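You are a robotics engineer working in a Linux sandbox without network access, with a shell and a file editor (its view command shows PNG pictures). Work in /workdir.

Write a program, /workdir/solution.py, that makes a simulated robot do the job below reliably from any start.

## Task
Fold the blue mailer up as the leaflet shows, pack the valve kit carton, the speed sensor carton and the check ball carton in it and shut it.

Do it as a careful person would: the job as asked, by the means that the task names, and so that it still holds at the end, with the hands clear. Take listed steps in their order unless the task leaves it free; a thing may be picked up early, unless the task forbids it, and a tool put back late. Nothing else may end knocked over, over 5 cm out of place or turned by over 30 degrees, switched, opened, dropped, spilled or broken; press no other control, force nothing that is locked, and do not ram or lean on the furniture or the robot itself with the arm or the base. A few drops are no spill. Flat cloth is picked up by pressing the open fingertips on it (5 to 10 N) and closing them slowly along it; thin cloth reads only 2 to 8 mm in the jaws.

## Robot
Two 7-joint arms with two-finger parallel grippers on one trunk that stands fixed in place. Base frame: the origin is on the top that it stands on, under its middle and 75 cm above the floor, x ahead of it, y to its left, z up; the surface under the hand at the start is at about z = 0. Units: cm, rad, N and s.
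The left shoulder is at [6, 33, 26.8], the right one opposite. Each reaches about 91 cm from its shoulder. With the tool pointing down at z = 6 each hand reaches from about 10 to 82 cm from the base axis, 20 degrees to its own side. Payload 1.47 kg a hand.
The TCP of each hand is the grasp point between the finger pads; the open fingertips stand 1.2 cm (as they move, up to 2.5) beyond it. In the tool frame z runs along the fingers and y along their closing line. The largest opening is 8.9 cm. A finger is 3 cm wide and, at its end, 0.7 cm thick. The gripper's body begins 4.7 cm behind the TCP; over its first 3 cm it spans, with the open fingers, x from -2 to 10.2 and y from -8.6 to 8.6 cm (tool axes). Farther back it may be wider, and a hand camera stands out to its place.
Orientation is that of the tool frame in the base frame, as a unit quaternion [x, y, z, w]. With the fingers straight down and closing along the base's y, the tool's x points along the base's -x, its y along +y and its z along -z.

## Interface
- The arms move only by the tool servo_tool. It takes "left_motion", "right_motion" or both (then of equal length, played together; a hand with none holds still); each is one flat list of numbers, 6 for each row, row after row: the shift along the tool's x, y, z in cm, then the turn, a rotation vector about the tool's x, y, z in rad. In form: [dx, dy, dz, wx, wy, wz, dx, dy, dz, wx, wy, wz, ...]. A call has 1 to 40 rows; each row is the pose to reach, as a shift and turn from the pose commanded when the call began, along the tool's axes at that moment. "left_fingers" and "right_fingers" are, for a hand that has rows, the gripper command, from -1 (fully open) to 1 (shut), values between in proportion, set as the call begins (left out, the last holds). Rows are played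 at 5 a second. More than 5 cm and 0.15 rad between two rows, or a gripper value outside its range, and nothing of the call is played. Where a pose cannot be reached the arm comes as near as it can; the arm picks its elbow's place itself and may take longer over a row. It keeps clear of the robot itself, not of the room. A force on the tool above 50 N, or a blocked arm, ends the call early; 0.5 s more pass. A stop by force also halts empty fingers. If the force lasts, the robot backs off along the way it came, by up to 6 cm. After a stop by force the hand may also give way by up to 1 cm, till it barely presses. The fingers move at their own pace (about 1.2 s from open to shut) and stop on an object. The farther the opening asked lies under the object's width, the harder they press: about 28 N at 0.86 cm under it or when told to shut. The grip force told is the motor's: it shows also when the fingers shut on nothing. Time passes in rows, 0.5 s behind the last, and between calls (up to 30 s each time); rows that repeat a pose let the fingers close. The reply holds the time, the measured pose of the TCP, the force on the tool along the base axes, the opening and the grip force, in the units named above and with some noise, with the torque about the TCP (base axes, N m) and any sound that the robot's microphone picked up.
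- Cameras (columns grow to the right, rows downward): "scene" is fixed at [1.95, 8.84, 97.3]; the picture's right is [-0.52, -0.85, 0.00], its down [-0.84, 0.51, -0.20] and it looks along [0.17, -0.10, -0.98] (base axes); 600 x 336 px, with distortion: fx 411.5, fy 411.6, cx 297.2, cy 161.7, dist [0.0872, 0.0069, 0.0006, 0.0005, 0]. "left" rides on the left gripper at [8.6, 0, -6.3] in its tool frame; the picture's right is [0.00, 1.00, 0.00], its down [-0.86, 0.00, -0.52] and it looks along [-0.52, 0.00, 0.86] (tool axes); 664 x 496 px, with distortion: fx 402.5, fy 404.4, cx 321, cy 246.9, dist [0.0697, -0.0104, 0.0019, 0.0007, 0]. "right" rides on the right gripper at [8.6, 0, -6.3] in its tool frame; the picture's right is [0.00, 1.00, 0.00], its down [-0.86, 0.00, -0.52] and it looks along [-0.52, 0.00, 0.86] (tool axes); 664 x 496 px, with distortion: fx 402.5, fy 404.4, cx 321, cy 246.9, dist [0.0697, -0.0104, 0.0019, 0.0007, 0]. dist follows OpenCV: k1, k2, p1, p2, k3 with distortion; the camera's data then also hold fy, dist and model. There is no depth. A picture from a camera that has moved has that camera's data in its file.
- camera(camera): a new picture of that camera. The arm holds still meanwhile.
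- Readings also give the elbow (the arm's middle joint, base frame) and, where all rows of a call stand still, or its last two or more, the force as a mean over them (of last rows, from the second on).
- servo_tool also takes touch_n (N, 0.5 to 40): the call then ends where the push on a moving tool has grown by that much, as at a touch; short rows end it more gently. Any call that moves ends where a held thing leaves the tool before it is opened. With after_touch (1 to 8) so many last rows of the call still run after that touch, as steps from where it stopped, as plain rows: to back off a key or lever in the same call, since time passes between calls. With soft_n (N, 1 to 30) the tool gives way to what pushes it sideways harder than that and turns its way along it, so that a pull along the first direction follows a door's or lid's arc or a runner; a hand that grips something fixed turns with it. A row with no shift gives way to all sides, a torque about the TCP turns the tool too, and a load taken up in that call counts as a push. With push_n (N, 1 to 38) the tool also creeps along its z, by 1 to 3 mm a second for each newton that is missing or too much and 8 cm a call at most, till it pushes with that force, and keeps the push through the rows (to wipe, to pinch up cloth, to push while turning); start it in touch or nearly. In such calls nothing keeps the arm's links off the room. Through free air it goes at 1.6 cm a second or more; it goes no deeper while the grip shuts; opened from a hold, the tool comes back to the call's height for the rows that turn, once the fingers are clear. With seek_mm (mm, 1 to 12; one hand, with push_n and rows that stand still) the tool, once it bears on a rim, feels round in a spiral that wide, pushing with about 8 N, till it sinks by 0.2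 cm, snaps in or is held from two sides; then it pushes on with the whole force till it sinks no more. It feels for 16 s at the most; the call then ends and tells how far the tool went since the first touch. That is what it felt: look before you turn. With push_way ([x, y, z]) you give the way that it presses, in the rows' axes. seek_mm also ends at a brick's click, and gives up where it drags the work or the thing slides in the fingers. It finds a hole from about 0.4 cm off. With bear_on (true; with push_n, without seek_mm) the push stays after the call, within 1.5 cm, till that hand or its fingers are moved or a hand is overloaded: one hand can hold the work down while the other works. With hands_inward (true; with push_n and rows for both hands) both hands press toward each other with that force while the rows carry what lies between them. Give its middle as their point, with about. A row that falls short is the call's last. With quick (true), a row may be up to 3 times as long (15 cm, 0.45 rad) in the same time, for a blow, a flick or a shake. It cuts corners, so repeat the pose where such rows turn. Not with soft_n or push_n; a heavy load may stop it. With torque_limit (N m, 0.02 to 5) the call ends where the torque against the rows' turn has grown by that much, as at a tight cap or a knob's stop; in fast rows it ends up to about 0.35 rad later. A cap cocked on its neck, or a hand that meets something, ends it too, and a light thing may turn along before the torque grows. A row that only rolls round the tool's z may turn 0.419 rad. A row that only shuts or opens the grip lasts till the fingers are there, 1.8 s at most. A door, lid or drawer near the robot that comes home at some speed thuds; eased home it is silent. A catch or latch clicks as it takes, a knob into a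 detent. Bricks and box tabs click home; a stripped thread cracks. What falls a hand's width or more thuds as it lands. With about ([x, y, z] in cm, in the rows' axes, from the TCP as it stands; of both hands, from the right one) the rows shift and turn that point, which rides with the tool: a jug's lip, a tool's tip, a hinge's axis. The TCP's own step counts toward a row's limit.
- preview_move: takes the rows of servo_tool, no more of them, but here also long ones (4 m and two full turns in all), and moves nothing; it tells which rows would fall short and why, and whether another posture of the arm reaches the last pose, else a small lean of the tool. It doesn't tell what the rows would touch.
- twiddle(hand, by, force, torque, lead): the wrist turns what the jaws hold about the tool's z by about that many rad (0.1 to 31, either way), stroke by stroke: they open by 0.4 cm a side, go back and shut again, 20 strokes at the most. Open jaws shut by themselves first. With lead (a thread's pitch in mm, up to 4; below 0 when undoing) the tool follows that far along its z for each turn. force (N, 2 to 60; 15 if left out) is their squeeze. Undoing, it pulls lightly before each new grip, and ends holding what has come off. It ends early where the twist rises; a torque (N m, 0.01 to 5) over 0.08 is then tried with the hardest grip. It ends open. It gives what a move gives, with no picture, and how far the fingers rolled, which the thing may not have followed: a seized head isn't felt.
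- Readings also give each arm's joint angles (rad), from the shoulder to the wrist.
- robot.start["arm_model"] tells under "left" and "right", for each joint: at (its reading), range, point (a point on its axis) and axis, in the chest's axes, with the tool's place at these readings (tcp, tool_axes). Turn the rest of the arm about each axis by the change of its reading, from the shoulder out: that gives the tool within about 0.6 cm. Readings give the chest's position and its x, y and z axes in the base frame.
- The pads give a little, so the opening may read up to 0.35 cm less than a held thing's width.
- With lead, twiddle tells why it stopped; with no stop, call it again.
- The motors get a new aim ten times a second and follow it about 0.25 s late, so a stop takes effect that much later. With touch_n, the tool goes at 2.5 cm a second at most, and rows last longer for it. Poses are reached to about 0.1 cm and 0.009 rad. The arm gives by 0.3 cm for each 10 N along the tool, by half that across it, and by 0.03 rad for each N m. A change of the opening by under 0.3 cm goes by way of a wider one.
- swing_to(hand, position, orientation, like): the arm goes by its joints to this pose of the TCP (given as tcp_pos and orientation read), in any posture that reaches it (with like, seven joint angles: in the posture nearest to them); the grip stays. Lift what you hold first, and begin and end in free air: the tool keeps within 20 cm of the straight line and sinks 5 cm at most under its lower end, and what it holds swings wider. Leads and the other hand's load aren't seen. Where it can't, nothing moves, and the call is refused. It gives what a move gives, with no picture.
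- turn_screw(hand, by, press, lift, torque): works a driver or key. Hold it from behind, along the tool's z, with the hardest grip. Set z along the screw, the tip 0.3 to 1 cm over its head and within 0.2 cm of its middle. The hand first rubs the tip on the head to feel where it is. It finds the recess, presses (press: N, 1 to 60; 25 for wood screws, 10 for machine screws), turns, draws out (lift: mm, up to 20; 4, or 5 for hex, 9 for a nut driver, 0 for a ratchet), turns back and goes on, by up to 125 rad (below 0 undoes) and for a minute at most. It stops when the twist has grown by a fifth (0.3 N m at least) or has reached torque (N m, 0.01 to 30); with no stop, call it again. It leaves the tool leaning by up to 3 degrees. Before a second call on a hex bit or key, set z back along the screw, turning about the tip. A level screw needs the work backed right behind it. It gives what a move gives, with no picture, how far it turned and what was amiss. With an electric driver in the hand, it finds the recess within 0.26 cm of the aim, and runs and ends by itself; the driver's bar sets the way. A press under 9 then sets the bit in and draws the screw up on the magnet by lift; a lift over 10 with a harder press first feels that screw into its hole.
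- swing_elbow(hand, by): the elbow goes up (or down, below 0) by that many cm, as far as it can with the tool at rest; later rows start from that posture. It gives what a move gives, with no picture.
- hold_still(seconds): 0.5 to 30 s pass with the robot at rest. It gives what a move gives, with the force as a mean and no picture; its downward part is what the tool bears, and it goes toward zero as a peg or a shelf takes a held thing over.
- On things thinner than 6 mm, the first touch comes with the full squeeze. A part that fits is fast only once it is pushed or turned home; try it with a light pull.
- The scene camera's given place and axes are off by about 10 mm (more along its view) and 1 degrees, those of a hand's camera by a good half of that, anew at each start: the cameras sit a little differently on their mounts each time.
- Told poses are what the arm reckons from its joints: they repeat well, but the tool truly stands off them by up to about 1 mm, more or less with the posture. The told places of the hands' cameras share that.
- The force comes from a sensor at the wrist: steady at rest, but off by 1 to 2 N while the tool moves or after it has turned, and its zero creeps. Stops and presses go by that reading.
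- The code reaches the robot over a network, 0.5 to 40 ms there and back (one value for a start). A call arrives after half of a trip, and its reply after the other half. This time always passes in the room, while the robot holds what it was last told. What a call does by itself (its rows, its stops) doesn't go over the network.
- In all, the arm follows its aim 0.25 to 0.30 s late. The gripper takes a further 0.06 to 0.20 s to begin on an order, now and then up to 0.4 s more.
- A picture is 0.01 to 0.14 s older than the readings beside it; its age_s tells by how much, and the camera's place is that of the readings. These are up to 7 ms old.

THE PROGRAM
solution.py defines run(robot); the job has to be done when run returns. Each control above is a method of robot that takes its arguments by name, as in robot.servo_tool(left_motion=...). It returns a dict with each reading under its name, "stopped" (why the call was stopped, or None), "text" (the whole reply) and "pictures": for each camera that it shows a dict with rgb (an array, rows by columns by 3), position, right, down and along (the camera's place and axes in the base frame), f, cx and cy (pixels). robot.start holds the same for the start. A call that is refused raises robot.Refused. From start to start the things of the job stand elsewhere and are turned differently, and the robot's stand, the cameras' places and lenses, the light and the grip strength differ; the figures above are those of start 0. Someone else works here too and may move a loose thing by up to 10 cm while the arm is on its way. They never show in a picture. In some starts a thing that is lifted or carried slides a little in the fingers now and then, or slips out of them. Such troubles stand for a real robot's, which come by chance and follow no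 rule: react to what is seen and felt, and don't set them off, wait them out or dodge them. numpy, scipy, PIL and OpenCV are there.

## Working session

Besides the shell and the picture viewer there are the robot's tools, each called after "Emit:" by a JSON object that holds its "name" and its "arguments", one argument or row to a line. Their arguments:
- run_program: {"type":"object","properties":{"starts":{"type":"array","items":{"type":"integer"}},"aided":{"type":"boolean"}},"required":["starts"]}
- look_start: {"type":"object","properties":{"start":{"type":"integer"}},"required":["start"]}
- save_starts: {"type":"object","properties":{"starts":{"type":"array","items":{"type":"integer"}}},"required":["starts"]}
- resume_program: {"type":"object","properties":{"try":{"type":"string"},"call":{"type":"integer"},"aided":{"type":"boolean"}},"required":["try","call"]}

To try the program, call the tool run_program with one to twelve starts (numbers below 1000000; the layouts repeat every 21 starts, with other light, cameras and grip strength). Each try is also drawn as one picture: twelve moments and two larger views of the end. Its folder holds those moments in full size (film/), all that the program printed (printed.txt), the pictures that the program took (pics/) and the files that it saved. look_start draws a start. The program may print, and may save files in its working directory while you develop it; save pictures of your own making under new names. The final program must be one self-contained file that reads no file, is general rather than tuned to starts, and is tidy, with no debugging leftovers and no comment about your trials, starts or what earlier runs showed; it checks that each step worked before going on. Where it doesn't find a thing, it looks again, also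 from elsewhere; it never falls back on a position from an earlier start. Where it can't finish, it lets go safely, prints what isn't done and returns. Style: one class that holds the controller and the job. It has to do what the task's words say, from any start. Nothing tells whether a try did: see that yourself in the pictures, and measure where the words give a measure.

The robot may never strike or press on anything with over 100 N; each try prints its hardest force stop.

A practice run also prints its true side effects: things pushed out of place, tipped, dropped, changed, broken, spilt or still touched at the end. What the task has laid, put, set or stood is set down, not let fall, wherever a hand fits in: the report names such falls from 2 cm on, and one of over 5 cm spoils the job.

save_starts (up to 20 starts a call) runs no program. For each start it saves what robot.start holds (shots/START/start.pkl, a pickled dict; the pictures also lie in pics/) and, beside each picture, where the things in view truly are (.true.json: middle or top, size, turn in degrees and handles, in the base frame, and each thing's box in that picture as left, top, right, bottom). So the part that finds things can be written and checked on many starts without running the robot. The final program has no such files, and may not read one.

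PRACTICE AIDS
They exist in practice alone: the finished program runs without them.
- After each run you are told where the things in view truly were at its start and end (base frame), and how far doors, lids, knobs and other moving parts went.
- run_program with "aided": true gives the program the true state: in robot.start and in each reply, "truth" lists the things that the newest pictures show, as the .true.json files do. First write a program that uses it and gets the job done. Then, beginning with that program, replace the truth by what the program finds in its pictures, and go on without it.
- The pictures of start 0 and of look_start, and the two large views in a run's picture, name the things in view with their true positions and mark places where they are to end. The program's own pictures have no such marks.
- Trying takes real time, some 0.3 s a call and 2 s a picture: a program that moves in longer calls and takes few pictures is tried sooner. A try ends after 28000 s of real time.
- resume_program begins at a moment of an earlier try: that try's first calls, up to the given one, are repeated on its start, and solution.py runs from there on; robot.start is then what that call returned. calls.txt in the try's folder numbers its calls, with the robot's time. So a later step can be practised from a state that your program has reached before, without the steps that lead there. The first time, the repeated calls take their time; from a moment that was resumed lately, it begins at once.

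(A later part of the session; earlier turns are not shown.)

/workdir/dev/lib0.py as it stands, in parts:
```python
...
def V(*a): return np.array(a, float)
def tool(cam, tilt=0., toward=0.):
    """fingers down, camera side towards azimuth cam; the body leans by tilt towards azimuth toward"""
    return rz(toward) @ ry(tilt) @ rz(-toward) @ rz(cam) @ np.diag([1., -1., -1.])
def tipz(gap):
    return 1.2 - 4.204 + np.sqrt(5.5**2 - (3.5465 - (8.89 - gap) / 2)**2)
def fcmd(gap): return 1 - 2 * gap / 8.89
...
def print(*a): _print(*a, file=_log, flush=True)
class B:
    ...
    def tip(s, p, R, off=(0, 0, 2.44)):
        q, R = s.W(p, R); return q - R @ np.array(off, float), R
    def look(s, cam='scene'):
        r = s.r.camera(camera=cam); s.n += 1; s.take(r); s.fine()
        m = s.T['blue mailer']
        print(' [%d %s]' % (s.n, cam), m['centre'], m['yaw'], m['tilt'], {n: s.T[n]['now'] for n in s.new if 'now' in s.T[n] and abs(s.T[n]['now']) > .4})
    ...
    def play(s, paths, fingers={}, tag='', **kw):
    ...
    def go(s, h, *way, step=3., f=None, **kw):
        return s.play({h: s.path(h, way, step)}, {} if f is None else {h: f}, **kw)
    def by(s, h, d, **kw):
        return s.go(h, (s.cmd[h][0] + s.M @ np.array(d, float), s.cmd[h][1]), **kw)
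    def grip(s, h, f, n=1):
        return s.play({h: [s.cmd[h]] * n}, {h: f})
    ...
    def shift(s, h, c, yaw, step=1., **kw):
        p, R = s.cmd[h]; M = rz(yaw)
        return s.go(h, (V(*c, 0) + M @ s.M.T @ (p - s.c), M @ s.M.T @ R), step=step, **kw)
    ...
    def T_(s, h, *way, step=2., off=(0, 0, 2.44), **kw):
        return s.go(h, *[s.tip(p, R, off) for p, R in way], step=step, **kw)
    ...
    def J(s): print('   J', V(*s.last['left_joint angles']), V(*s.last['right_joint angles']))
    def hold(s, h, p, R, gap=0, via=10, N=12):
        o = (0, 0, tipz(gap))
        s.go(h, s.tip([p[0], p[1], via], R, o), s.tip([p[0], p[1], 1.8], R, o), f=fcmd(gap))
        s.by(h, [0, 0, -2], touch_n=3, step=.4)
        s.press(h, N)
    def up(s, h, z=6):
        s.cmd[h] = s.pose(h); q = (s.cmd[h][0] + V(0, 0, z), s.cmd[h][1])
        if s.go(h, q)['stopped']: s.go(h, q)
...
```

```bash
cd /workdir && tail -80 solution.py
```

```text
        t = r['text']; import re; m = re.search(r'rows? (\d+)', t)
        if m: p, R = ps[int(m.group(1)) - 1]; print(s.n, 'pre', h[0], s.M.T @ (p + R[:, 2] * 2.44 - s.c), t[:260].replace('\n', ' '))
        else: print(s.n, 'pre', h[0], t[:100].replace('\n', ' '))
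    def J(s): print('   J', V(*s.last['left_joint angles']), V(*s.last['right_joint angles']))
    def hold(s, h, p, R, gap=0, via=10, N=12):
        o = (0, 0, tipz(gap))
        s.go(h, s.tip([p[0], p[1], via], R, o), s.tip([p[0], p[1], 1.8], R, o), f=fcmd(gap))
        s.by(h, [0, 0, -2], touch_n=3, step=.4)
        s.press(h, N)
    def up(s, h, z=6):
        s.cmd[h] = s.pose(h); q = (s.cmd[h][0] + V(0, 0, z), s.cmd[h][1])
        if s.go(h, q)['stopped']: s.go(h, q)
    def bite(s, h, edge, out, L, R, half=1.5, top=80, pre=.7, via=8):
        out = V(*out, 0); e = V(*edge, 0) + out * (half + .7)
        s.go(h, s.tip(e + V(0, 0, via), R), s.tip(e + V(0, 0, .9), R), f=1)
        s.by(h, [0, 0, -2], touch_n=2, step=.3)
        s.by(h, -2 * out, touch_n=2.5, step=.2)
        p0, R0 = s.cmd[h]
        def at(d, z): return p0 + s.M @ (out * d + V(0, 0, z)), R0
        def arc(a): a = np.radians(a); return at((L - pre) * np.cos(a) - L, (L - pre) * np.sin(a))
        s.play({h: [arc(0)] * 2}, tag='pre')
        s.play({h: [arc(a) for a in (2, 5, 9, 13, 17, 21, 25, 29, 33)]}, tag='bite'); s.look()
        s.play({h: [at(-.4, 3), at(.8, 3), at(.8, 1.5), at(.8, .15), at(.4, .15)]}); s.look()
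        def arc(a): a = np.radians(a); return at(L * (np.cos(a) - 1) + .15 * np.sin(a), max(.15, L * np.sin(a) - 1.3 + .5 * min(a, 1)))
        s.play({h: [arc(a) for a in np.arange(10, top + 1, 5)]}, tag='bite2'); s.look()
    def nip(s, h, edge, out, L, R, gap=8.89, pre=.6, via=8, top=40):
        """pad of the outer finger lifts an edge; returns at(d, z) for that pad's tip"""
        out = V(*out, 0); o = V(0, np.sign((s.M @ out) @ (s.M @ R)[:, 1]) * gap / 2, tipz(gap)); e = V(*edge, 0) + out * .7
        s.go(h, s.tip(e + V(0, 0, via), R, o), s.tip(e + V(0, 0, .9), R, o), f=fcmd(gap))
        s.by(h, [0, 0, -2], touch_n=2, step=.3)
        s.by(h, -2 * out, touch_n=2.5, step=.2)
        p0, R0 = s.cmd[h]; print('edge found at', s.M.T @ (p0 + R0 @ o - s.c))
        def at(d, z): return p0 + s.M @ (out * d + V(0, 0, z)), R0
        def arc(a): a = np.radians(a); return at((L - pre) * np.cos(a) - L, (L - pre) * np.sin(a))
        s.play({h: [arc(0)] * 2}, tag='pre')
        s.play({h: [arc(a) for a in (2, 5, 9, 13, 17, 21, 25, 29, 33)]}, tag='bite'); s.look()
        s.play({h: [at(-.4, 3), at(.8, 3), at(.8, 1.5), at(.8, .15), at(.4, .15)]})
        def arc(a): a = np.radians(a); return at(L * (np.cos(a) - 1) + .15 * np.sin(a), max(.15, L * np.sin(a) - 1.3 + .5 * min(a, 1)))
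        s.play({h: [arc(a) for a in np.arange(10, top + 1, 5)]}, tag='bite2'); s.look()
        return at
    def park(s, h, name, xy, cam=None):
        t = s.T[name + ' carton']; a = (t['yaw'] + 90) % 180 - 90
        R = tool(a); p = V(*t['centre'][:2], 2.8); up = V(0, 0, 8)
        s.go(h, (p + up, R), (p, R), f=fcmd(6.5), step=2.5)
        s.grip(h, fcmd(t['size'][1] - .6), 4)
        q = V(*xy, 2.85); R2 = tool(0)
        s.go(h, (p + up, R), (q + up, R2), (q, R2), step=2)
        s.grip(h, fcmd(6.5), 3); s.go(h, (q + 2 * up, R2))
    def carry(s, c, yaw):
        R = {'left': tool(90), 'right': tool(-90)}; S = {'left': 1, 'right': -1}
        s.play({h: [*s.path(h, [s.tip([24.2, S[h] * 10.3, 12], R[h]), s.tip([24.2, S[h] * 10.3, 1], R[h])])] for h in R}, {'left': 1, 'right': 1})
        s.play({h: s.path(h, [s.tip([24.2, S[h] * 10.3, .12], R[h])], .3) for h in R})
        s.play({h: s.path(h, [s.tip([24.2, S[h] * 9.05, .12], R[h])], .3) for h in R}, tag='squeeze')
        c0, y0 = s.c.copy(), s.yaw; P = {h: [] for h in R}
        n = int(np.linalg.norm(V(*c, 0) - c0) + abs(yaw - y0) / 2 + 2)
        for k in range(1, n + 1):
            s.c = c0 + (V(*c, 0) - c0) * k / n; s.yaw = y0 + (yaw - y0) * k / n; s.M = rz(s.yaw)
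            for h in R: P[h].append(s.tip([24.2, S[h] * 9.05, .12], R[h]))
        s.play(P, tag='carry')
        s.play({h: s.path(h, [s.tip([24.2, S[h] * 10.3, .2], R[h]), s.tip([24.2, S[h] * 10.3, 10], R[h])]) for h in R})
def run(robot):
    b = B(robot); b.look()
    b.hold('right', [15.5, -6], tool(-90), gap=4, via=6, N=28)
    b.nip('left', [27.8, 3.5], (1, 0), 5.6, tool(90, 2.5, 0))
    b.T_('left', ([22.16, 3.5, 1.3], tool(90)))
    b.grip('left', 1, 7); b.look()
    b.up('right', 5); b.T_('right', ([12, -16, 6], tool(-90, 10, 0)))
    b.hold('right', [3, -18], tool(-90, 20, 0), via=4, N=15); b.look()
    def arc(a, r=16.85):
        t = np.radians(a); R = tool(90, np.interp(a, [70, 115], [0, 15]), 180)
        return V(5.4 + r * np.cos(t), 3.5, .15 + r * np.sin(t)) - R[:, 2] * 1.15, R
    for a0 in (0, 20, 40, 65, 90):
        b.T_('left', *[arc(a) for a in range(a0 + 5, a0 + 21 + 5 * (a0 > 30), 5)], tag='arc'); b.look()
    b.J()
    b.T_('left', *[arc(a) for a in range(110, 54, -5)], tag='back'); b.look()
    b.up('right', 6); b.look()
    b.shift('left', (23, 0), 0, step=1.2, tag='pull'); b.look()
    b.T_('right', ([1.5, -18.5, 6], tool(-90)))
    b.hold('right', [1.5, -18.5], tool(-90), gap=4, via=4, N=15); b.look()
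    b.grip('left', fcmd(4), 4); b.by('left', [0, 0, 6]); b.look()
```

View /workdir/start0/pics/000_scene.png

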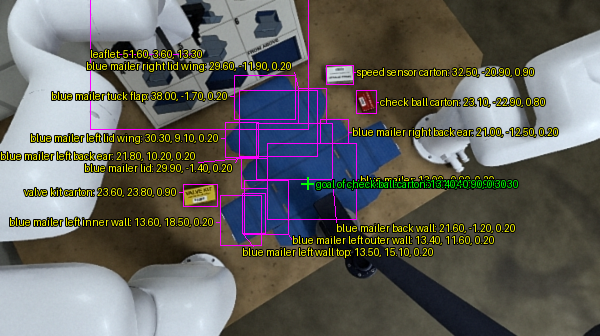

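```bash
cd /workdir && ls tmp dev start0/pics; python3 -c "
import json
t=json.load(open('shots/0/pics/000_scene.true.json'))
print(json.dumps(t)[:6000])"
```

```text
dev:
kin.py
l
lib0.py
m.py
rect.py
top.py
x

start0/pics:
000_left.json
000_left.png
000_right.json
000_right.png
000_scene.json
000_scene.png

tmp:
a.png
b.png
leaf.py
m.png
r.py
s17.py
sc0.png
sc12.png
sc18.png
sc6.png
{"time_s": 0.0, "things": [{"name": "blue mailer", "centre": [13.0, -0.9, 0.2], "size": [18.6, 10.8, 0.3], "yaw": -92.0, "tilt": 0, "foot_top_z": [0.0, 0.3], "box": [267, 143, 356, 219]}, {"name": "valve kit carton", "centre": [23.6, 23.8, 0.9], "size": [7.2, 3.6, 1.7], "yaw": -110.0, "tilt": 0, "foot_top_z": [0.0, 1.7], "box": [183, 184, 217, 206]}, {"name": "blue mailer inside", "top": [13.4, -0.9, 0.3], "size": [14.2, 8.1], "yaw": -92.0}, {"name": "speed sensor carton", "centre": [32.5, -20.9, 0.9], "size": [6.6, 3.8, 1.8], "yaw": 63.0, "tilt": 0, "foot_top_z": [0.0, 1.8], "box": [326, 65, 353, 84]}, {"name": "check ball carton", "centre": [23.1, -22.9, 0.8], "size": [4.8, 3.4, 1.6], "yaw": 168.0, "tilt": 0, "foot_top_z": [0.0, 1.6], "box": [356, 90, 376, 113]}, {"name": "leaflet", "centre": [51.6, 3.6, 13.3], "size": [42.0, 19.3, 26.5], "yaw": -95.0, "tilt": 0, "foot_top_z": [0.0, 26.5], "box": [90, -17, 308, 129]}, {"name": "blue mailer left lid wing", "centre": [30.3, 9.1, 0.2], "handles": [[31.4, 11.3, 0.2]], "moves": "turns", "axis": [1.0, -0.03, 0.0], "pivot": [30.0, 6.8, 0.2], "now": 0.0, "shut_open": [90.0, 0.0], "box": [225, 122, 258, 157]}, {"name": "blue mailer tuck flap", "centre": [38.0, -1.7, 0.2], "handles": [[40.0, -1.8, 0.2]], "moves": "turns", "axis": [-0.03, -1.0, 0.0], "pivot": [35.1, -1.6, 0.2], "now": 0.0, "shut_open": [90.0, 0.0], "box": [234, 75, 295, 119]}, {"name":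 "blue mailer lid", "centre": [29.9, -1.4, 0.2], "moves": "turns", "axis": [-0.03, -1.0, 0.0], "pivot": [24.7, -1.3, 0.2], "now": 0.0, "shut_open": [90.0, 0.0], "box": [239, 90, 317, 156]}, {"name": "blue mailer left back ear", "centre": [21.8, 10.2, 0.2], "handles": [[21.4, 12.0, 0.2]], "moves": "turns", "axis": [1.0, -0.03, 0.0], "pivot": [21.9, 7.8, 0.2], "now": -0.0, "shut_open": [90.0, 0.0], "box": [241, 158, 267, 188]}, {"name": "blue mailer back wall", "centre": [21.6, -1.2, 0.2], "moves": "turns", "axis": [-0.03, -1.0, 0.0], "pivot": [18.4, -1.1, 0.2], "now": -0.0, "shut_open": [90.0, 0.0], "box": [256, 123, 332, 179]}, {"name": "blue mailer right lid wing", "centre": [29.6, -11.9, 0.2], "handles": [[30.6, -14.3, 0.2]], "moves": "turns", "axis": [-1.0, 0.03, 0.0], "pivot": [29.5, -9.6, 0.2], "now": 0.0, "shut_open": [90.0, 0.0], "box": [298, 88, 326, 123]}, {"name": "blue mailer right back ear", "centre": [21.0, -12.5, 0.2], "handles": [[20.6, -14.3, 0.2]], "moves": "turns", "axis": [-1.0, 0.03, 0.0], "pivot": [21.3, -10.2, 0.2], "now": -0.0, "shut_open": [90.0, 0.0], "box": [320, 119, 348, 143]}, {"name": "blue mailer left outer wall", "centre": [13.4, 11.6, 0.2], "moves": "turns", "axis": [1.0, -0.03, 0.0], "pivot": [13.3, 8.4, 0.2], "now": 0.0, "shut_open": [90.0, 0.0], "box": [244, 180, 288, 234]}, {"name": "blue mailer left wall top", "centre": [13.5, 15.1, 0.2], "moves": "turns", "axis": [1.0, -0.03, 0.0], "pivot": [13.5, 14.7, 0.2], "now": -0.0, "shut_open": [90.0, 0.0], "box": [242, 193, 265, 233]}, {"name": "blue mailer left inner wall", "centre": [13.6, 18.5, 0.2], "handles": [[13.7, 20.8, 0.2]], "moves": "turns", "axis": [1.0, -0.03, 0.0], "pivot": [13.5, 15.4, 0.2], "now": -0.0, "shut_open": [90.0, 0.0], "box": [220, 195, 261, 245]}]}
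```

View /workdir/start0/pics/000_left.png

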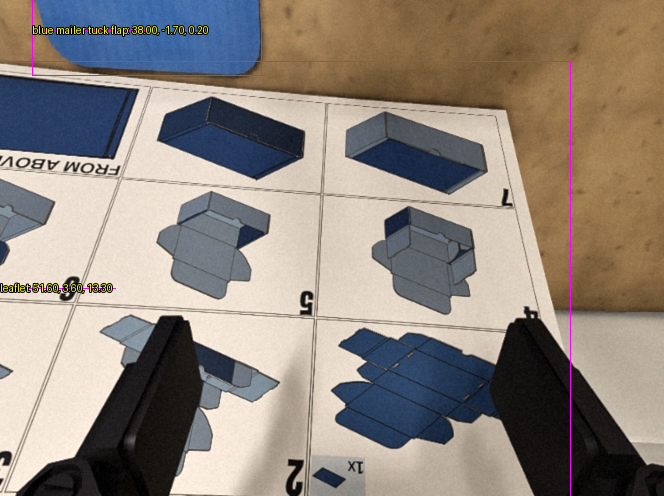

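```bash
cd /workdir && cat >> dev/lib0.py <<'EOF'
    def ratchet(s, h, edge, out, L, R, gap=8.89, pre=.6, via=8, top=88):
        """pad of the outer finger lifts an edge in two goes; returns at(d, z) for that pad's tip"""
        out = V(*out, 0); o = V(0, np.sign((s.M @ out) @ (s.M @ R)[:, 1]) * gap / 2, tipz(gap)); e = V(*edge, 0) + out * .7
        s.go(h, s.tip(e + V(0, 0, via), R, o), s.tip(e + V(0, 0, .9), R, o), f=fcmd(gap))
        s.by(h, [0, 0, -2], touch_n=2, step=.3)
        z0 = s.cmd[h][0][2]
        for rho, angles in ((0, (2, 5, 9, 13, 17, 21, 25, 29, 33)), (7, (9, 12, 16, 20, 25, 30, 36, 42, 48, 54, 60, 67, 74, 81, 88))):
            s.by(h, -2 * out, touch_n=2.5, step=.2)
            p0, R0 = s.cmd[h]; p0 = V(*p0[:2], z0); print('edge found at', s.M.T @ (p0 + R0 @ o - s.c))
            def at(d, z): return p0 + s.M @ (out * d + V(0, 0, z)), R0
            def arc(a):
                r = L - pre * np.interp(a, [25, 60], [1, .3]); t = np.radians(a); t0 = np.radians(rho)
                return at(r * np.cos(t) - L * np.cos(t0), max(0, r * np.sin(min(t, 1.0)) - L * np.sin(t0)))
            s.play({h: [arc(rho)] * 2}, tag='pre')
            s.play({h: [arc(a) for a in angles if a <= top]}, tag='bite'); s.look()
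            if rho == 0: s.play({h: [at(-.4, 3), at(.6, 3), at(.6, 1.5), at(.6, .3), at(.6, 0)]}); s.look()
        return at
EOF
dev/x <<'EOF'
def run(robot):
    b = B(robot); b.look()
    b.hold('right', [15.5, -6], tool(-90), gap=4, via=6, N=28)
    b.ratchet('left', [27.8, 3.5], (1, 0), 5.6, tool(90, 2.5, 0))
    b.T_('left', ([22.16 - 4.45, 3.5, 3], tool(90)), ([22.16 - 4.45, 3.5, 2.5], tool(90)), off=(0,0,1.2)); b.look()
    for g in (7, 5, 3, 1):
        b.T_('left', ([22.3 - g / 2, 3.5, 1.3], tool(90)), f=fcmd(g))
    b.T_('left', ([22.16, 3.5, 1.3], tool(90)), f=1)
    b.grip('left', 1, 3); b.look()
    b.by('left', [0, 0, .3], tag='pull'); b.by('left', [0, 0, -.3], tag='unpull')
    b.up('right', 5); b.shift('left', (15, 0), 0, step=1.2, tag='shift'); b.look()
    b.T_('right', ([12, -16, 6], tool(-90, 10, 0)))
    b.hold('right', [2, -18], tool(-90, 10, 0), via=4, N=15); b.look()
    def arc(a, r=16.85):
        t = np.radians(a); R = tool(90, np.interp(a, [70, 115], [0, 15]), 180)
        return V(5.4 + r * np.cos(t), 3.5, .15 + r * np.sin(t)) - R[:, 2] * 1.15, R
    for a0 in (0, 20, 40, 65, 90):
        b.T_('left', *[arc(a) for a in range(a0 + 5, a0 + 21 + 5 * (a0 > 30), 5)], tag='arc'); b.look()
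    b.J()
    b.T_('left', *[arc(a) for a in range(110, 54, -5)], tag='back'); b.look()
    b.up('right', 6); b.look()
    b.shift('left', (26, 0), 0, step=1.2, tag='pull'); b.look()
    b.T_('right', ([1.5, -18.5, 6], tool(-90)))
    b.hold('right', [1.5, -18.5], tool(-90), gap=4, via=4, N=15); b.look()
EOF
```

```text
(no output)
```

Emit:
{"name": "resume_program", "arguments": {
  "try": "runs/013_start0",
  "call": 26,
  "aided": true
}}

```text
start 0: the program ran to its end; ended at 126 s after 57 calls; force stops 0; side effects: parts mailer flap is still touched; parts mailer right inner is still touched; picture: runs/026_start0/film.png
truly, at the start (base frame, cm): blue mailer middle [13.0, -0.9, 0.2], turned -92.0 degrees; valve kit carton middle [23.6, 23.8, 0.9], turned -110.0 degrees; blue mailer inside top [13.4, -0.9, 0.3], turned -92.0 degrees; speed sensor carton middle [32.5, -20.9, 0.9], turned 63.0 degrees; check ball carton middle [23.1, -22.9, 0.8], turned 168.0 degrees; leaflet middle [51.6, 3.6, 13.3], turned -95.0 degrees; blue mailer left lid wing middle [30.3, 9.1, 0.2], turned to 0.0 degrees (shut 90.0, open 0.0); blue mailer tuck flap middle [38.0, -1.7, 0.2], turned to 0.0 degrees (shut 90.0, open 0.0); blue mailer lid middle [29.9, -1.4, 0.2], turned to 0.0 degrees (shut 90.0, open 0.0); blue mailer left back ear middle [21.8, 10.2, 0.2], turned to -0.0 degrees (shut 90.0, open 0.0); blue mailer back wall middle [21.6, -1.2, 0.2], turned to -0.0 degrees (shut 90.0, open 0.0); blue mailer right lid wing middle [29.6, -11.9, 0.2], turned to 0.0 degrees (shut 90.0, open 0.0); blue mailer right back ear middle [21.0, -12.5, 0.2], turned to -0.0 degrees (shut 90.0, open 0.0); blue mailer left outer wall middle [13.4, 11.6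, 0.2], turned to 0.0 degrees (shut 90.0, open 0.0); blue mailer left wall top middle [13.5, 15.1, 0.2], turned to -0.0 degrees (shut 90.0, open 0.0); blue mailer left inner wall middle [13.6, 18.5, 0.2], turned to -0.0 degrees (shut 90.0, open 0.0)
truly, at the end (base frame, cm): blue mailer middle [25.7, 0.0, 0.2], turned -90.0 degrees; valve kit carton middle [33.0, 33.0, 0.9], turned 179.0 degrees; blue mailer inside top [26.1, 0.0, 0.3], turned -90.0 degrees; blue mailer right inner wall middle [25.8, -19.4, 0.2], turned to 0.5 degrees (shut 90.0, open 0.0); blue mailer tuck flap middle [40.8, 0.1, 16.7], turned to 32.9 degrees (shut 90.0, open 0.0); blue mailer right wall top middle [25.8, -15.9, 0.2], turned to 0.2 degrees (shut 90.0, open 0.0); blue mailer right outer wall middle [25.8, -12.5, 0.2], turned to -0.9 degrees (shut 90.0, open 0.0); blue mailer lid middle [37.8, 0.1, 9.6], turned to 2.6 degrees (shut 90.0, open 0.0); blue mailer right back ear middle [32.9, -11.3, 2.7], turned to 0.4 degrees (shut 90.0, open 0.0); blue mailer left lid wing middle [37.8, 10.6, 9.6], turned to 0.1 degrees (shut 90.0, open 0.0); blue mailer right front ear middle [17.3, -11.4, 0.3], turned to 0.2 degrees (shut 90.0, open 0.0); leaflet middle [51.6, 3.6, 13.3], turned -95.0 degrees; blue mailer right lid wing middle [37.5, -10.4, 9.9], turned to 8.6 degrees (shut 90.0, open 0.0); blue mailer back wall middle [33.0, 0.1, 2.7], turned to 53.5 degrees (shut 90.0, open 0.0); blue mailer left back ear middle [32.9, 11.4, 2.6], turned to 0.2 degrees (shut 90.0, open 0.0); blue mailer front wall middle [17.2, 0.0, 0.2], turned to 0.0 degrees (shut 90.0, open 0.0)
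truly, parts that move: blue mailer left lid wing turns from 90 (shut) to 0 (open) degrees: 0 at the start, 0 to 0.1 on the way, 0.1 at the end; blue mailer tuck flap turns from 90 (shut) to 0 (open) degrees: 0 at the start, -11.6 to 89.3 on the way, 32.9 at the end; blue mailer lid turns from 90 (shut) to 0 (open) degrees: 0 at the start, 0 to 11.6 on the way, 2.6 at the end; blue mailer left back ear turns from 90 (shut) to 0 (open) degrees: -0 at the start, -0 to 0.2 on the way, 0.2 at the end; blue mailer back wall turns from 90 (shut) to 0 (open) degrees: -0 at the start, -0.1 to 109.6 on the way, 53.5 at the end; blue mailer right lid wing turns from 90 (shut) to 0 (open) degrees: 0 at the start, -32.3 to 8.6 on the way, 8.6 at the end; blue mailer right back ear turns from 90 (shut) to 0 (open) degrees: -0 at the start, -0 to 0.4 on the way, 0.4 at the end; blue mailer left outer wall turns from 90 (shut) to 0 (open) degrees: 0 at the start, 0 to 0.1 on the way, 0.1 at the end
```

```bash
cd /workdir && dev/l "cut -c1-190"
```

```text
/workdir/runs/026_start0
07:37:04
 [1 scene] [9.0, 4.9, 0.2] -90.0 0 {}
4 press r tip [15.59 -5.9   0.25] err [ 0.13  0.02 -0.12] F [ -2.98 -10.28  28.4 ] gap 4.25 
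edge found at [27.81  3.49  0.06]
8 pre l tip [23.26  3.53  0.3 ] err [0.48 0.05 0.04] F [ 9.12  2.83 -0.1 ] gap 8.88 
9 bite l tip [22.03  3.56  2.92] err [-0.01  0.07 -0.12] F [-0.1  0.3 -0.2] gap 8.88 
 [10 scene] [8.8, 4.8, 0.2] -89.0 0 {'tuck flap': 4.8}
 [12 scene] [8.8, 4.8, 0.2] -89.0 0 {'tuck flap': 4.8}
edge found at [28.41  3.15  0.09]
14 pre l tip [23.4   3.25  0.22] err [ 0.03  0.04 -0.04] F [ 0.4  -0.01  0.1 ] gap 8.88 
15 bite l tip [18.83  3.18  4.25] err [ 0.23 -0.03  0.11] F [ 3.5  -0.08  1.7 ] gap 8.88 
 [16 scene] [8.8, 4.8, 0.2] -89.0 0 {'tuck flap': 79.1}
 [18 scene] [8.8, 4.8, 0.2] -88.0 0 {'tuck flap': 85.7}
 [25 scene] [8.8, 4.8, 0.2] -88.0 0 {'tuck flap': 89.3}
26 pull l tip [22.15  3.59  1.27] err [-0.02  0.1  -0.33] F [ 2.81  0.22 -5.6 ] gap 0.28 
27 unpull l tip [22.15  3.59  1.24] err [-0.02  0.11 -0.06] F [1.47 2.56 0.6 ] gap 0.28 
30 shift l tip [28.22 -2.08  1.23] err [-0.07  0.   -0.07] F [-0.59  0.52  1.4 ] gap 0.28 
 [31 scene] [14.9, 0.0, 0.2] -90.0 0 {'tuck flap': 88.8}
35 press r tip [  2.02 -18.26   0.29] err [ 0.01  0.02 -0.05] F [-0.87 -6.9  15.5 ] gap 0.0 
 [36 scene] [14.9, 0.0, 0.2] -90.0 0 {'tuck flap': 88.7, 'right inner wall': 0.5}
37 arc l tip [21.23  3.59  6.97] err [ 0.03  0.07 -0.09] F [ 1.59  2.11 -0.8 ] gap 0.28 
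 [38 scene] [14.9, 0.0, 0.5] -90.0 0 {'tuck flap': 66.7, 'right inner wall': 1.3, 'right wall top': 1.1, 'right outer wall': -2.0, 'lid': 10.0, 'back wall': 12.4}
39 arc l tip [18.38  3.6  12.08] err [ 0.1   0.08 -0.04] F [ 2.   1.6 -0.7] gap 0.33 
 [40 scene] [14.8, 0.1, 0.6] -90.0 0 {'tuck flap': 46.7, 'right inner wall': 2.1, 'right wall top': 1.5, 'right outer wall': -3.1, 'lid': 11.6, 'back wall': 31.1}
41 arc l tip [12.69  3.53 16.61] err [0.19 0.01 0.05] F [ 1.9  1.1 -0.5] gap 0.33 
 [42 scene] [14.7, 0.1, 0.5] -90.0 0 {'tuck flap': 22.5, 'right inner wall': 1.4, 'right wall top': 1.1, 'right outer wall': -2.1, 'lid': 9.1, 'back wall': 58.1}
43 arc l tip [ 5.5   3.58 18.26] err [0.26 0.07 0.12] F [ 2.6  0.7 -0.6] gap 0.33 
 [44 scene] [14.7, 0.1, 0.4] -90.0 0 {'tuck flap': 4.0, 'right inner wall': 1.4, 'right wall top': 0.9, 'right outer wall': -2.1, 'lid': 7.8, 'right lid wing': -6.6, 'back wall': 84.3}
45 arc l tip [-1.87  3.57 16.71] err [0.17 0.06 0.19] F [ 2.8  0.5 -0.7] gap 0.33 
 [46 scene] [14.5, 0.1, 0.4] -89.0 0 {'tuck flap': -11.6, 'right inner wall': 1.1, 'right wall top': 0.8, 'right outer wall': -1.9, 'lid': 6.9, 'right lid wing': -32.3, 'back wall': 109.6}
   J [ 1.18 -0.61  0.34  2.69 -0.07  1.    3.07] [ 1.03 -0.46 -0.3   3.14 -0.02  0.57  2.35]
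47 back l tip [15.17  3.5  15.06] err [ 0.14 -0.02 -0.03] F [-0.87  1.72 -0.6 ] gap 0.33 
 [48 scene] [14.6, 0.1, 0.2] -89.0 0 {'tuck flap': 32.8, 'right inner wall': 0.8, 'right outer wall': -0.9, 'lid': 2.7, 'right lid wing': 8.6, 'back wall': 53.5}
 [50 scene] [14.9, -0.2, 0.2] -89.0 1 {'tuck flap': 32.2, 'right inner wall': 0.7, 'lid': 2.7, 'right outer wall': -0.9, 'right lid wing': 8.6, 'back wall': 54.3}
51 pull l tip [25.94  3.51 14.97] err [ 0.13 -0.07 -0.13] F [0.  0.1 0.2] gap 0.28 
 [52 scene] [25.7, 0.0, 0.2] -90.0 0 {'tuck flap': 32.9, 'lid': 2.6, 'right inner wall': 0.7, 'right outer wall': -0.9, 'right lid wing': 8.6, 'back wall': 53.4}
56 press r tip [  1.48 -18.55   0.26] err [ 0.1   0.02 -0.1 ] F [-2.02 -3.79 14.9 ] gap 4.12 
 [57 scene] [25.7, 0.0, 0.2] -90.0 0 {'right inner wall': 0.5, 'tuck flap': 32.9, 'right outer wall': -0.9, 'lid': 2.6, 'right lid wing': 8.6, 'back wall': 53.5}
```

```bash
cd /workdir && cat dev/m.py; ls runs/026_start0 runs/026_start0/pics runs/026_start0/film; python3 dev/m.py - 3 1 scene
```

```text
import sys,glob,os,numpy as np
from PIL import Image, ImageDraw
# usage: m.py run cols scale idx...   (idx into the pictures the program took, sorted; negative from end; 'all')
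run=sorted(glob.glob('runs/%s*'%sys.argv[1]))[-1] if sys.argv[1]!='-' else sorted(glob.glob('runs/*'))[-1]
cols=int(sys.argv[2]); sc=float(sys.argv[3])
fs=sorted(f for f in glob.glob(run+'/pics/*.png') if not os.path.basename(f).startswith('000'))
sel=[]
for a in sys.argv[4:]:
    if a=='all': sel+=fs
    elif a in('left','right','scene'): sel+=[f for f in fs if a in f]
    elif a=='hand': sel+=[f for f in fs if 'scene' not in f]
    elif ':' in a:
        i,j=a.split(':'); sel+=fs[int(i) if i else None:int(j) if j else None]
    else: sel.append(fs[int(a)])
ims=[Image.open(f).convert('RGB') for f in sel]
W=int(max(i.width for i in ims)*sc);H=int(max(i.height for i in ims)*sc)
out=Image.new('RGB',(W*cols,H*((len(ims)+cols-1)//cols)))
for k,(f,i) in enumerate(zip(sel,ims)):
    i=i.resize((int(i.width*sc),int(i.height*sc)),Image.LANCZOS)
    ImageDraw.Draw(i).text((3,3),'%d %s'%(fs.index(f),os.path.basename(f)[:-4]),fill=(255,255,0))
    out.paste(i,(W*(k%cols),H*(k//cols)))
out.save('tmp/m.png'); print(run,len(fs),out.size)
runs/026_start0:
calls.txt
film
film.png
log.txt
pics
printed.txt
solution.py

runs/026_start0/film:
00_62s.png
01_62s.png
02_76s.png
03_84s.png
04_85s.png
05_98s.png
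06_103s.png
07_109s.png
08_112s.png
09_116s.png
10_126s.png
11_126s.png

runs/026_start0/pics:
037_scene.json
037_scene.png
038_scene.json
038_scene.png
049_scene.json
049_scene.png
051_scene.json
051_scene.png
056_scene.json
056_scene.png
058_scene.json
058_scene.png
066_scene.json
066_scene.png
073_scene.json
073_scene.png
079_scene.json
079_scene.png
081_scene.json
081_scene.png
083_scene.json
083_scene.png
085_scene.json
085_scene.png
087_scene.json
087_scene.png
089_scene.json
089_scene.png
091_scene.json
091_scene.png
093_scene.json
093_scene.png
095_scene.json
095_scene.png
101_scene.json
101_scene.png
runs/026_start0 18 (1800, 2016)
```

View /workdir/runs/026_start0/film.png

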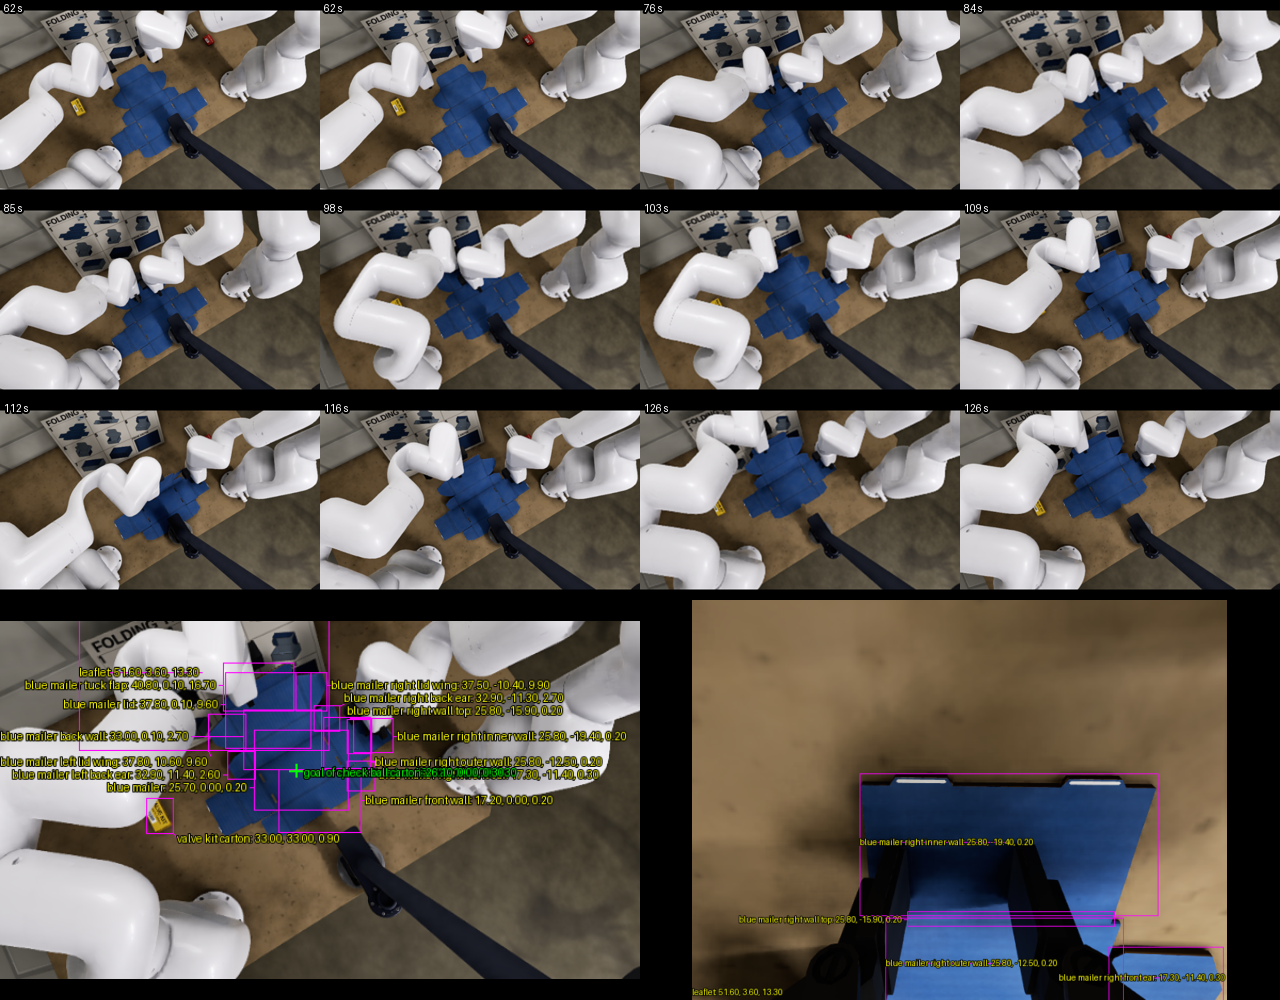

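```bash
cd /workdir && dev/x <<'EOF'
def run(robot):
    b = B(robot); b.look()
    b.up('right', 3)
    b.hold('right', [1.5, -20.3], tool(-90), gap=4, via=3, N=15); b.look()
    def arc(a, r=16.85):
        t = np.radians(a); R = tool(90, np.interp(a, [70, 115, 170], [0, 15, 15]), 180)
        return V(5.4 + r * np.cos(t), 3.5, .15 + r * np.sin(t)) - R[:, 2] * 1.15, R
    for a0, a1 in ((55, 100), (100, 130), (130, 150), (150, 165), (165, 175)):
        b.T_('left', *[arc(a) for a in range(a0 + 5, a1 + 1, 5)], tag='arc'); b.look(); b.J()
    b.T_('left', *[arc(a) for a in range(170, 84, -5)], tag='back'); b.look()
    b.grip('left', fcmd(6), 4); b.by('left', [0, 0, 7]); b.look()
    b.up('right', 6); b.look()
EOF
```

```text
(no output)
```

Emit:
{"name": "resume_program", "arguments": {
  "try": "runs/026_start0",
  "call": 57,
  "aided": true
}}

```text
start 0: the program ran to its end; ended at 101 s after 4 calls; force stops 0; side effects: parts mailer flap is still touched; picture: runs/027_start0/film.png
truly, at the start (base frame, cm): blue mailer middle [13.0, -0.9, 0.2], turned -92.0 degrees; valve kit carton middle [23.6, 23.8, 0.9], turned -110.0 degrees; blue mailer inside top [13.4, -0.9, 0.3], turned -92.0 degrees; speed sensor carton middle [32.5, -20.9, 0.9], turned 63.0 degrees; check ball carton middle [23.1, -22.9, 0.8], turned 168.0 degrees; leaflet middle [51.6, 3.6, 13.3], turned -95.0 degrees; blue mailer left lid wing middle [30.3, 9.1, 0.2], turned to 0.0 degrees (shut 90.0, open 0.0); blue mailer tuck flap middle [38.0, -1.7, 0.2], turned to 0.0 degrees (shut 90.0, open 0.0); blue mailer lid middle [29.9, -1.4, 0.2], turned to 0.0 degrees (shut 90.0, open 0.0); blue mailer left back ear middle [21.8, 10.2, 0.2], turned to -0.0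 degrees (shut 90.0, open 0.0); blue mailer back wall middle [21.6, -1.2, 0.2], turned to -0.0 degrees (shut 90.0, open 0.0); blue mailer right lid wing middle [29.6, -11.9, 0.2], turned to 0.0 degrees (shut 90.0, open 0.0); blue mailer right back ear middle [21.0, -12.5, 0.2], turned to -0.0 degrees (shut 90.0, open 0.0); blue mailer left outer wall middle [13.4, 11.6, 0.2], turned to 0.0 degrees (shut 90.0, open 0.0); blue mailer left wall top middle [13.5, 15.1, 0.2], turned to -0.0 degrees (shut 90.0, open 0.0); blue mailer left inner wall middle [13.6, 18.5, 0.2], turned to -0.0 degrees (shut 90.0, open 0.0)
truly, at the end (base frame, cm): blue mailer middle [14.9, 0.0, 0.2], turned -90.0 degrees; valve kit carton middle [33.0, 33.0, 0.9], turned 179.0 degrees; blue mailer inside top [15.3, 0.0, 0.3], turned -90.0 degrees; speed sensor carton middle [37.9, -29.9, 0.9], turned 0.0 degrees; check ball carton middle [30.1, -34.9, 0.8], turned -180.0 degrees; blue mailer tuck flap middle [37.1, -0.1, 3.0], turned to 88.9 degrees (shut 90.0, open 0.0); blue mailer right inner wall middle [14.8, -19.4, 0.2], turned to 0.0 degrees (shut 90.0, open 0.0); blue mailer right wall top middle [14.8, -16.0, 0.2], turned to 0.0 degrees (shut 90.0, open 0.0); blue mailer lid middle [31.8, -0.1, 0.2], turned to 0.0 degrees (shut 90.0, open 0.0); blue mailer right outer wall middle [14.8, -12.5, 0.2], turned to -0.0 degrees (shut 90.0, open 0.0); blue mailer left lid wing middle [31.9, 10.4, 0.2], turned to 0.1 degrees (shut 90.0, open 0.0); blue mailer right back ear middle [23.3, -11.4, 0.2], turned to 0.4 degrees (shut 90.0, open 0.0); blue mailer right front ear middle [6.4, -11.4, 0.2], turned to 0.1 degrees (shut 90.0, open 0.0); leaflet middle [51.6, 3.6, 13.3], turned -95.0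 degrees; blue mailer back wall middle [23.5, -0.1, 0.2], turned to -0.0 degrees (shut 90.0, open 0.0); blue mailer right lid wing middle [31.8, -10.6, 0.2], turned to 0.4 degrees (shut 90.0, open 0.0)
truly, parts that move: blue mailer left lid wing turns from 90 (shut) to 0 (open) degrees: 0 at the start, 0 to 0.1 on the way, 0.1 at the end; blue mailer tuck flap turns from 90 (shut) to 0 (open) degrees: 0 at the start, -0.1 to 89.3 on the way, 88.9 at the end; blue mailer lid turns from 90 (shut) to 0 (open) degrees: 0 at the start, 0 to 0.4 on the way, 0 at the end; blue mailer left back ear turns from 90 (shut) to 0 (open) degrees: -0 at the start, -0 to 0.2 on the way, 0.2 at the end; blue mailer back wall turns from 90 (shut) to 0 (open) degrees: -0 at the start, -0.1 to -0 on the way, -0 at the end; blue mailer right lid wing turns from 90 (shut) to 0 (open) degrees: 0 at the start, 0 to 0.4 on the way, 0.4 at the end; blue mailer right back ear turns from 90 (shut) to 0 (open) degrees: -0 at the start, -0 to 0.4 on the way, 0.4 at the end; blue mailer left outer wall turns from 90 (shut) to 0 (open) degrees: 0 at the start, 0 to 0.1 on the way, 0.1 at the end
```

```bash
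cd /workdir && dev/l "cut -c1-190"; tail -3 runs/026_start0/calls.txt
```

```text
/workdir/runs/027_start0
07:39:22
 [1 scene] [14.9, 0.0, 0.2] -90.0 0 {'tuck flap': 88.8}
    > right hand out of reach, approached as far as the arm can: row 8 (row 8: joint 4, 7 at its end (1 is at the shoulder); short by 2.3 cm and 0.0 rad)
   J [ 1.25  0.26 -0.48  2.38  0.24  0.55  2.14] [ 1.47 -1.03 -0.92  3.16 -0.92  1.02  3.06]
 [4 scene] [14.9, 0.0, 0.2] -90.0 0 {'tuck flap': 88.9}
81 124.2 s servo_tool
82 126.4 s servo_tool
83 126.4 s camera
```

Emit:
{"name": "resume_program", "arguments": {
  "try": "runs/026_start0",
  "call": 83,
  "aided": true
}}

```text
start 0: the program ran to its end; ended at 151 s after 25 calls; force stops 0; side effects: none; picture: runs/028_start0/film.png
truly, at the start (base frame, cm): blue mailer middle [13.0, -0.9, 0.2], turned -92.0 degrees; valve kit carton middle [23.6, 23.8, 0.9], turned -110.0 degrees; blue mailer inside top [13.4, -0.9, 0.3], turned -92.0 degrees; speed sensor carton middle [32.5, -20.9, 0.9], turned 63.0 degrees; check ball carton middle [23.1, -22.9, 0.8], turned 168.0 degrees; leaflet middle [51.6, 3.6, 13.3], turned -95.0 degrees; blue mailer left lid wing middle [30.3, 9.1, 0.2], turned to 0.0 degrees (shut 90.0, open 0.0); blue mailer tuck flap middle [38.0, -1.7, 0.2], turned to 0.0 degrees (shut 90.0, open 0.0); blue mailer lid middle [29.9, -1.4, 0.2], turned to 0.0 degrees (shut 90.0, open 0.0); blue mailer left back ear middle [21.8, 10.2, 0.2], turned to -0.0 degrees (shut 90.0, open 0.0); blue mailer back wall middle [21.6, -1.2, 0.2], turned to -0.0 degrees (shut 90.0, open 0.0); blue mailer right lid wing middle [29.6, -11.9, 0.2], turned to 0.0 degrees (shut 90.0, open 0.0); blue mailer right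 back ear middle [21.0, -12.5, 0.2], turned to -0.0 degrees (shut 90.0, open 0.0); blue mailer left outer wall middle [13.4, 11.6, 0.2], turned to 0.0 degrees (shut 90.0, open 0.0); blue mailer left wall top middle [13.5, 15.1, 0.2], turned to -0.0 degrees (shut 90.0, open 0.0); blue mailer left inner wall middle [13.6, 18.5, 0.2], turned to -0.0 degrees (shut 90.0, open 0.0)
truly, at the end (base frame, cm): blue mailer middle [23.7, 0.2, 0.2], turned -85.0 degrees; blue mailer inside top [24.1, 0.2, 0.3], turned -85.0 degrees; speed sensor carton middle [37.9, -29.9, 0.9], turned 0.0 degrees; blue mailer right inner wall middle [25.5, -19.2, 0.2], turned to 0.2 degrees (shut 90.0, open 0.0); blue mailer tuck flap middle [31.0, 0.8, 19.4], turned to -15.7 degrees (shut 90.0, open 0.0); blue mailer right wall top middle [25.2, -15.8, 0.2], turned to 0.1 degrees (shut 90.0, open 0.0); blue mailer right lid wing middle [31.3, -9.7, 11.4], turned to 8.6 degrees (shut 90.0, open 0.0); blue mailer right outer wall middle [24.9, -12.3, 0.2], turned to -0.1 degrees (shut 90.0, open 0.0); blue mailer right back ear middle [31.2, -10.6, 3.0], turned to -3.4 degrees (shut 90.0, open 0.0); blue mailer right front ear middle [16.4, -11.9, 0.2], turned to 0.2 degrees (shut 90.0, open 0.0); blue mailer lid middle [30.7, 0.8, 11.4], turned to 20.3 degrees (shut 90.0, open 0.0); blue mailer left lid wing middle [29.7, 11.3, 11.4], turned to 0.1 degrees (shut 90.0, open 0.0); blue mailer back wall middle [30.0, 0.7, 3.2], turned to 72.8 degrees (shut 90.0, open 0.0); blue mailer front wall middle [15.2, -0.6, 0.2], turned to 0.0 degrees (shut 90.0, open 0.0); blue mailer left back ear middle [29.1, 12.1, 3.0], turned to -3.4 degrees (shut 90.0, open 0.0); leaflet middle [51.6, 3.6, 13.3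], turned -95.0 degrees
truly, parts that move: blue mailer left lid wing turns from 90 (shut) to 0 (open) degrees: 0 at the start, 0 to 0.1 on the way, 0.1 at the end; blue mailer tuck flap turns from 90 (shut) to 0 (open) degrees: 0 at the start, -83.3 to 88.9 on the way, -15.7 at the end; blue mailer lid turns from 90 (shut) to 0 (open) degrees: 0 at the start, 0 to 46.1 on the way, 20.3 at the end; blue mailer left back ear turns from 90 (shut) to 0 (open) degrees: -0 at the start, -3.4 to 0.2 on the way, -3.4 at the end; blue mailer back wall turns from 90 (shut) to 0 (open) degrees: -0 at the start, -0 to 144.2 on the way, 72.8 at the end; blue mailer right lid wing turns from 90 (shut) to 0 (open) degrees: 0 at the start, -32.3 to 8.6 on the way, 8.6 at the end; blue mailer right back ear turns from 90 (shut) to 0 (open) degrees: -0 at the start, -14.9 to 0.4 on the way, -3.4 at the end; blue mailer left outer wall turns from 90 (shut) to 0 (open) degrees: 0 at the start, 0 to 0.5 on the way, 0.3 at the end
```

```bash
cd /workdir && dev/l "cut -c1-190"; tail -1 runs/028_start0/calls.txt
```

```text
/workdir/runs/028_start0
07:41:04
 [1 scene] [25.7, 0.0, 0.2] -90.0 0 {'right inner wall': 0.5, 'tuck flap': 32.9, 'right outer wall': -0.9, 'lid': 2.6, 'right lid wing': 8.6, 'back wall': 53.5}
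6 press r tip [  1.58 -20.27   0.27] err [ 0.07  0.06 -0.09] F [-2.22 -3.39 15.  ] gap 4.12 
 [7 scene] [25.7, 0.1, 0.2] -90.0 0 {'tuck flap': 32.9, 'right outer wall': -0.8, 'lid': 2.6, 'right lid wing': 8.6, 'back wall': 53.5}
8 arc l tip [ 2.29  3.62 17.8 ] err [ 0.02  0.1  -0.07] F [ 1.1  1.6 -1. ] gap 0.28 
 [9 scene] [25.7, 0.1, 0.2] -90.0 0 {'tuck flap': -1.2, 'right outer wall': -0.8, 'lid': 3.1, 'right lid wing': 8.6, 'back wall': 98.1}
   J [ 0.88 -0.4   0.13  2.53 -0.13  0.92  2.65] [ 0.77 -0.26 -0.3   3.02 -0.2   0.38  2.23]
10 arc l tip [-5.7   3.61 14.13] err [ 0.01  0.1  -0.04] F [ 2.1   1.29 -0.4 ] gap 0.33 
 [11 scene] [25.6, 0.1, 0.2] -90.0 0 {'tuck flap': -25.5, 'right outer wall': -0.5, 'lid': 3.8, 'right lid wing': 8.6, 'back wall': 127.2, 'left front ear': 0.6}
   J [ 0.97 -0.51  0.32  2.72 -0.14  0.83  2.92] [ 0.77 -0.26 -0.3   3.02 -0.2   0.38  2.22]
12 arc l tip [-9.42  3.52  9.81] err [0.05 0.   0.13] F [4.1  0.38 1.3 ] gap 0.33 
 [13 scene] [25.4, 0.1, 0.2] -89.0 0 {'tuck flap': -49.1, 'lid': 16.8, 'right back ear': -3.2, 'right lid wing': 8.6, 'left front ear': 0.6, 'back wall': 138.3}
   J [ 0.9  -0.47  0.54  2.8  -0.05  0.71  3.01] [ 0.77 -0.26 -0.3   3.02 -0.2   0.38  2.22]
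14 arc l tip [-10.99   3.42   5.85] err [ 0.15 -0.09  0.22] F [ 6.48 -1.42  2.5 ] gap 0.33 
 [15 scene] [24.8, 0.1, 0.2] -87.0 0 {'right inner wall': 0.7, 'tuck flap': -69.8, 'lid': 34.8, 'right outer wall': -1.2, 'right back ear': -9.0, 'left front ear': 0.6, 'right lid wing': 8.6
   J [ 0.69 -0.41  0.85  2.84  0.05  0.56  3.06] [ 0.77 -0.26 -0.3   3.02 -0.19  0.38  2.22]
16 arc l tip [-11.4    3.28   3.06] err [ 0.23 -0.23  0.32] F [ 8.93 -4.19  4.2 ] gap 0.35 
 [17 scene] [23.9, 0.2, 0.2] -85.0 0 {'right inner wall': 0.7, 'tuck flap': -83.3, 'lid': 46.0, 'right outer wall': -1.4, 'right back ear': -14.9, 'left front ear': 0.6, 'right lid wing': 8.
   J [ 0.42 -0.37  1.19  2.83  0.13  0.47  3.1 ] [ 0.78 -0.26 -0.3   3.02 -0.19  0.38  2.22]
18 back l tip [ 6.73  3.55 18.01] err [-0.03  0.03 -0.07] F [-0.74 -0.44 -1.2 ] gap 0.28 
 [19 scene] [23.7, 0.2, 0.5] -85.0 0 {'right inner wall': 1.3, 'tuck flap': 2.5, 'right wall top': 0.9, 'right outer wall': -1.7, 'lid': 21.6, 'right back ear': -3.4, 'right lid wing': 8.6, 
 [22 scene] [23.7, 0.2, 0.2] -85.0 0 {'right outer wall': -0.5, 'tuck flap': -15.6, 'right back ear': -3.4, 'right lid wing': 8.6, 'lid': 20.3, 'back wall': 72.8, 'left back ear': -3.4}
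 [25 scene] [23.7, 0.2, 0.2] -85.0 0 {'tuck flap': -15.7, 'right lid wing': 8.6, 'right back ear': -3.4, 'lid': 20.3, 'back wall': 72.8, 'left back ear': -3.4}
108 150.6 s camera
```

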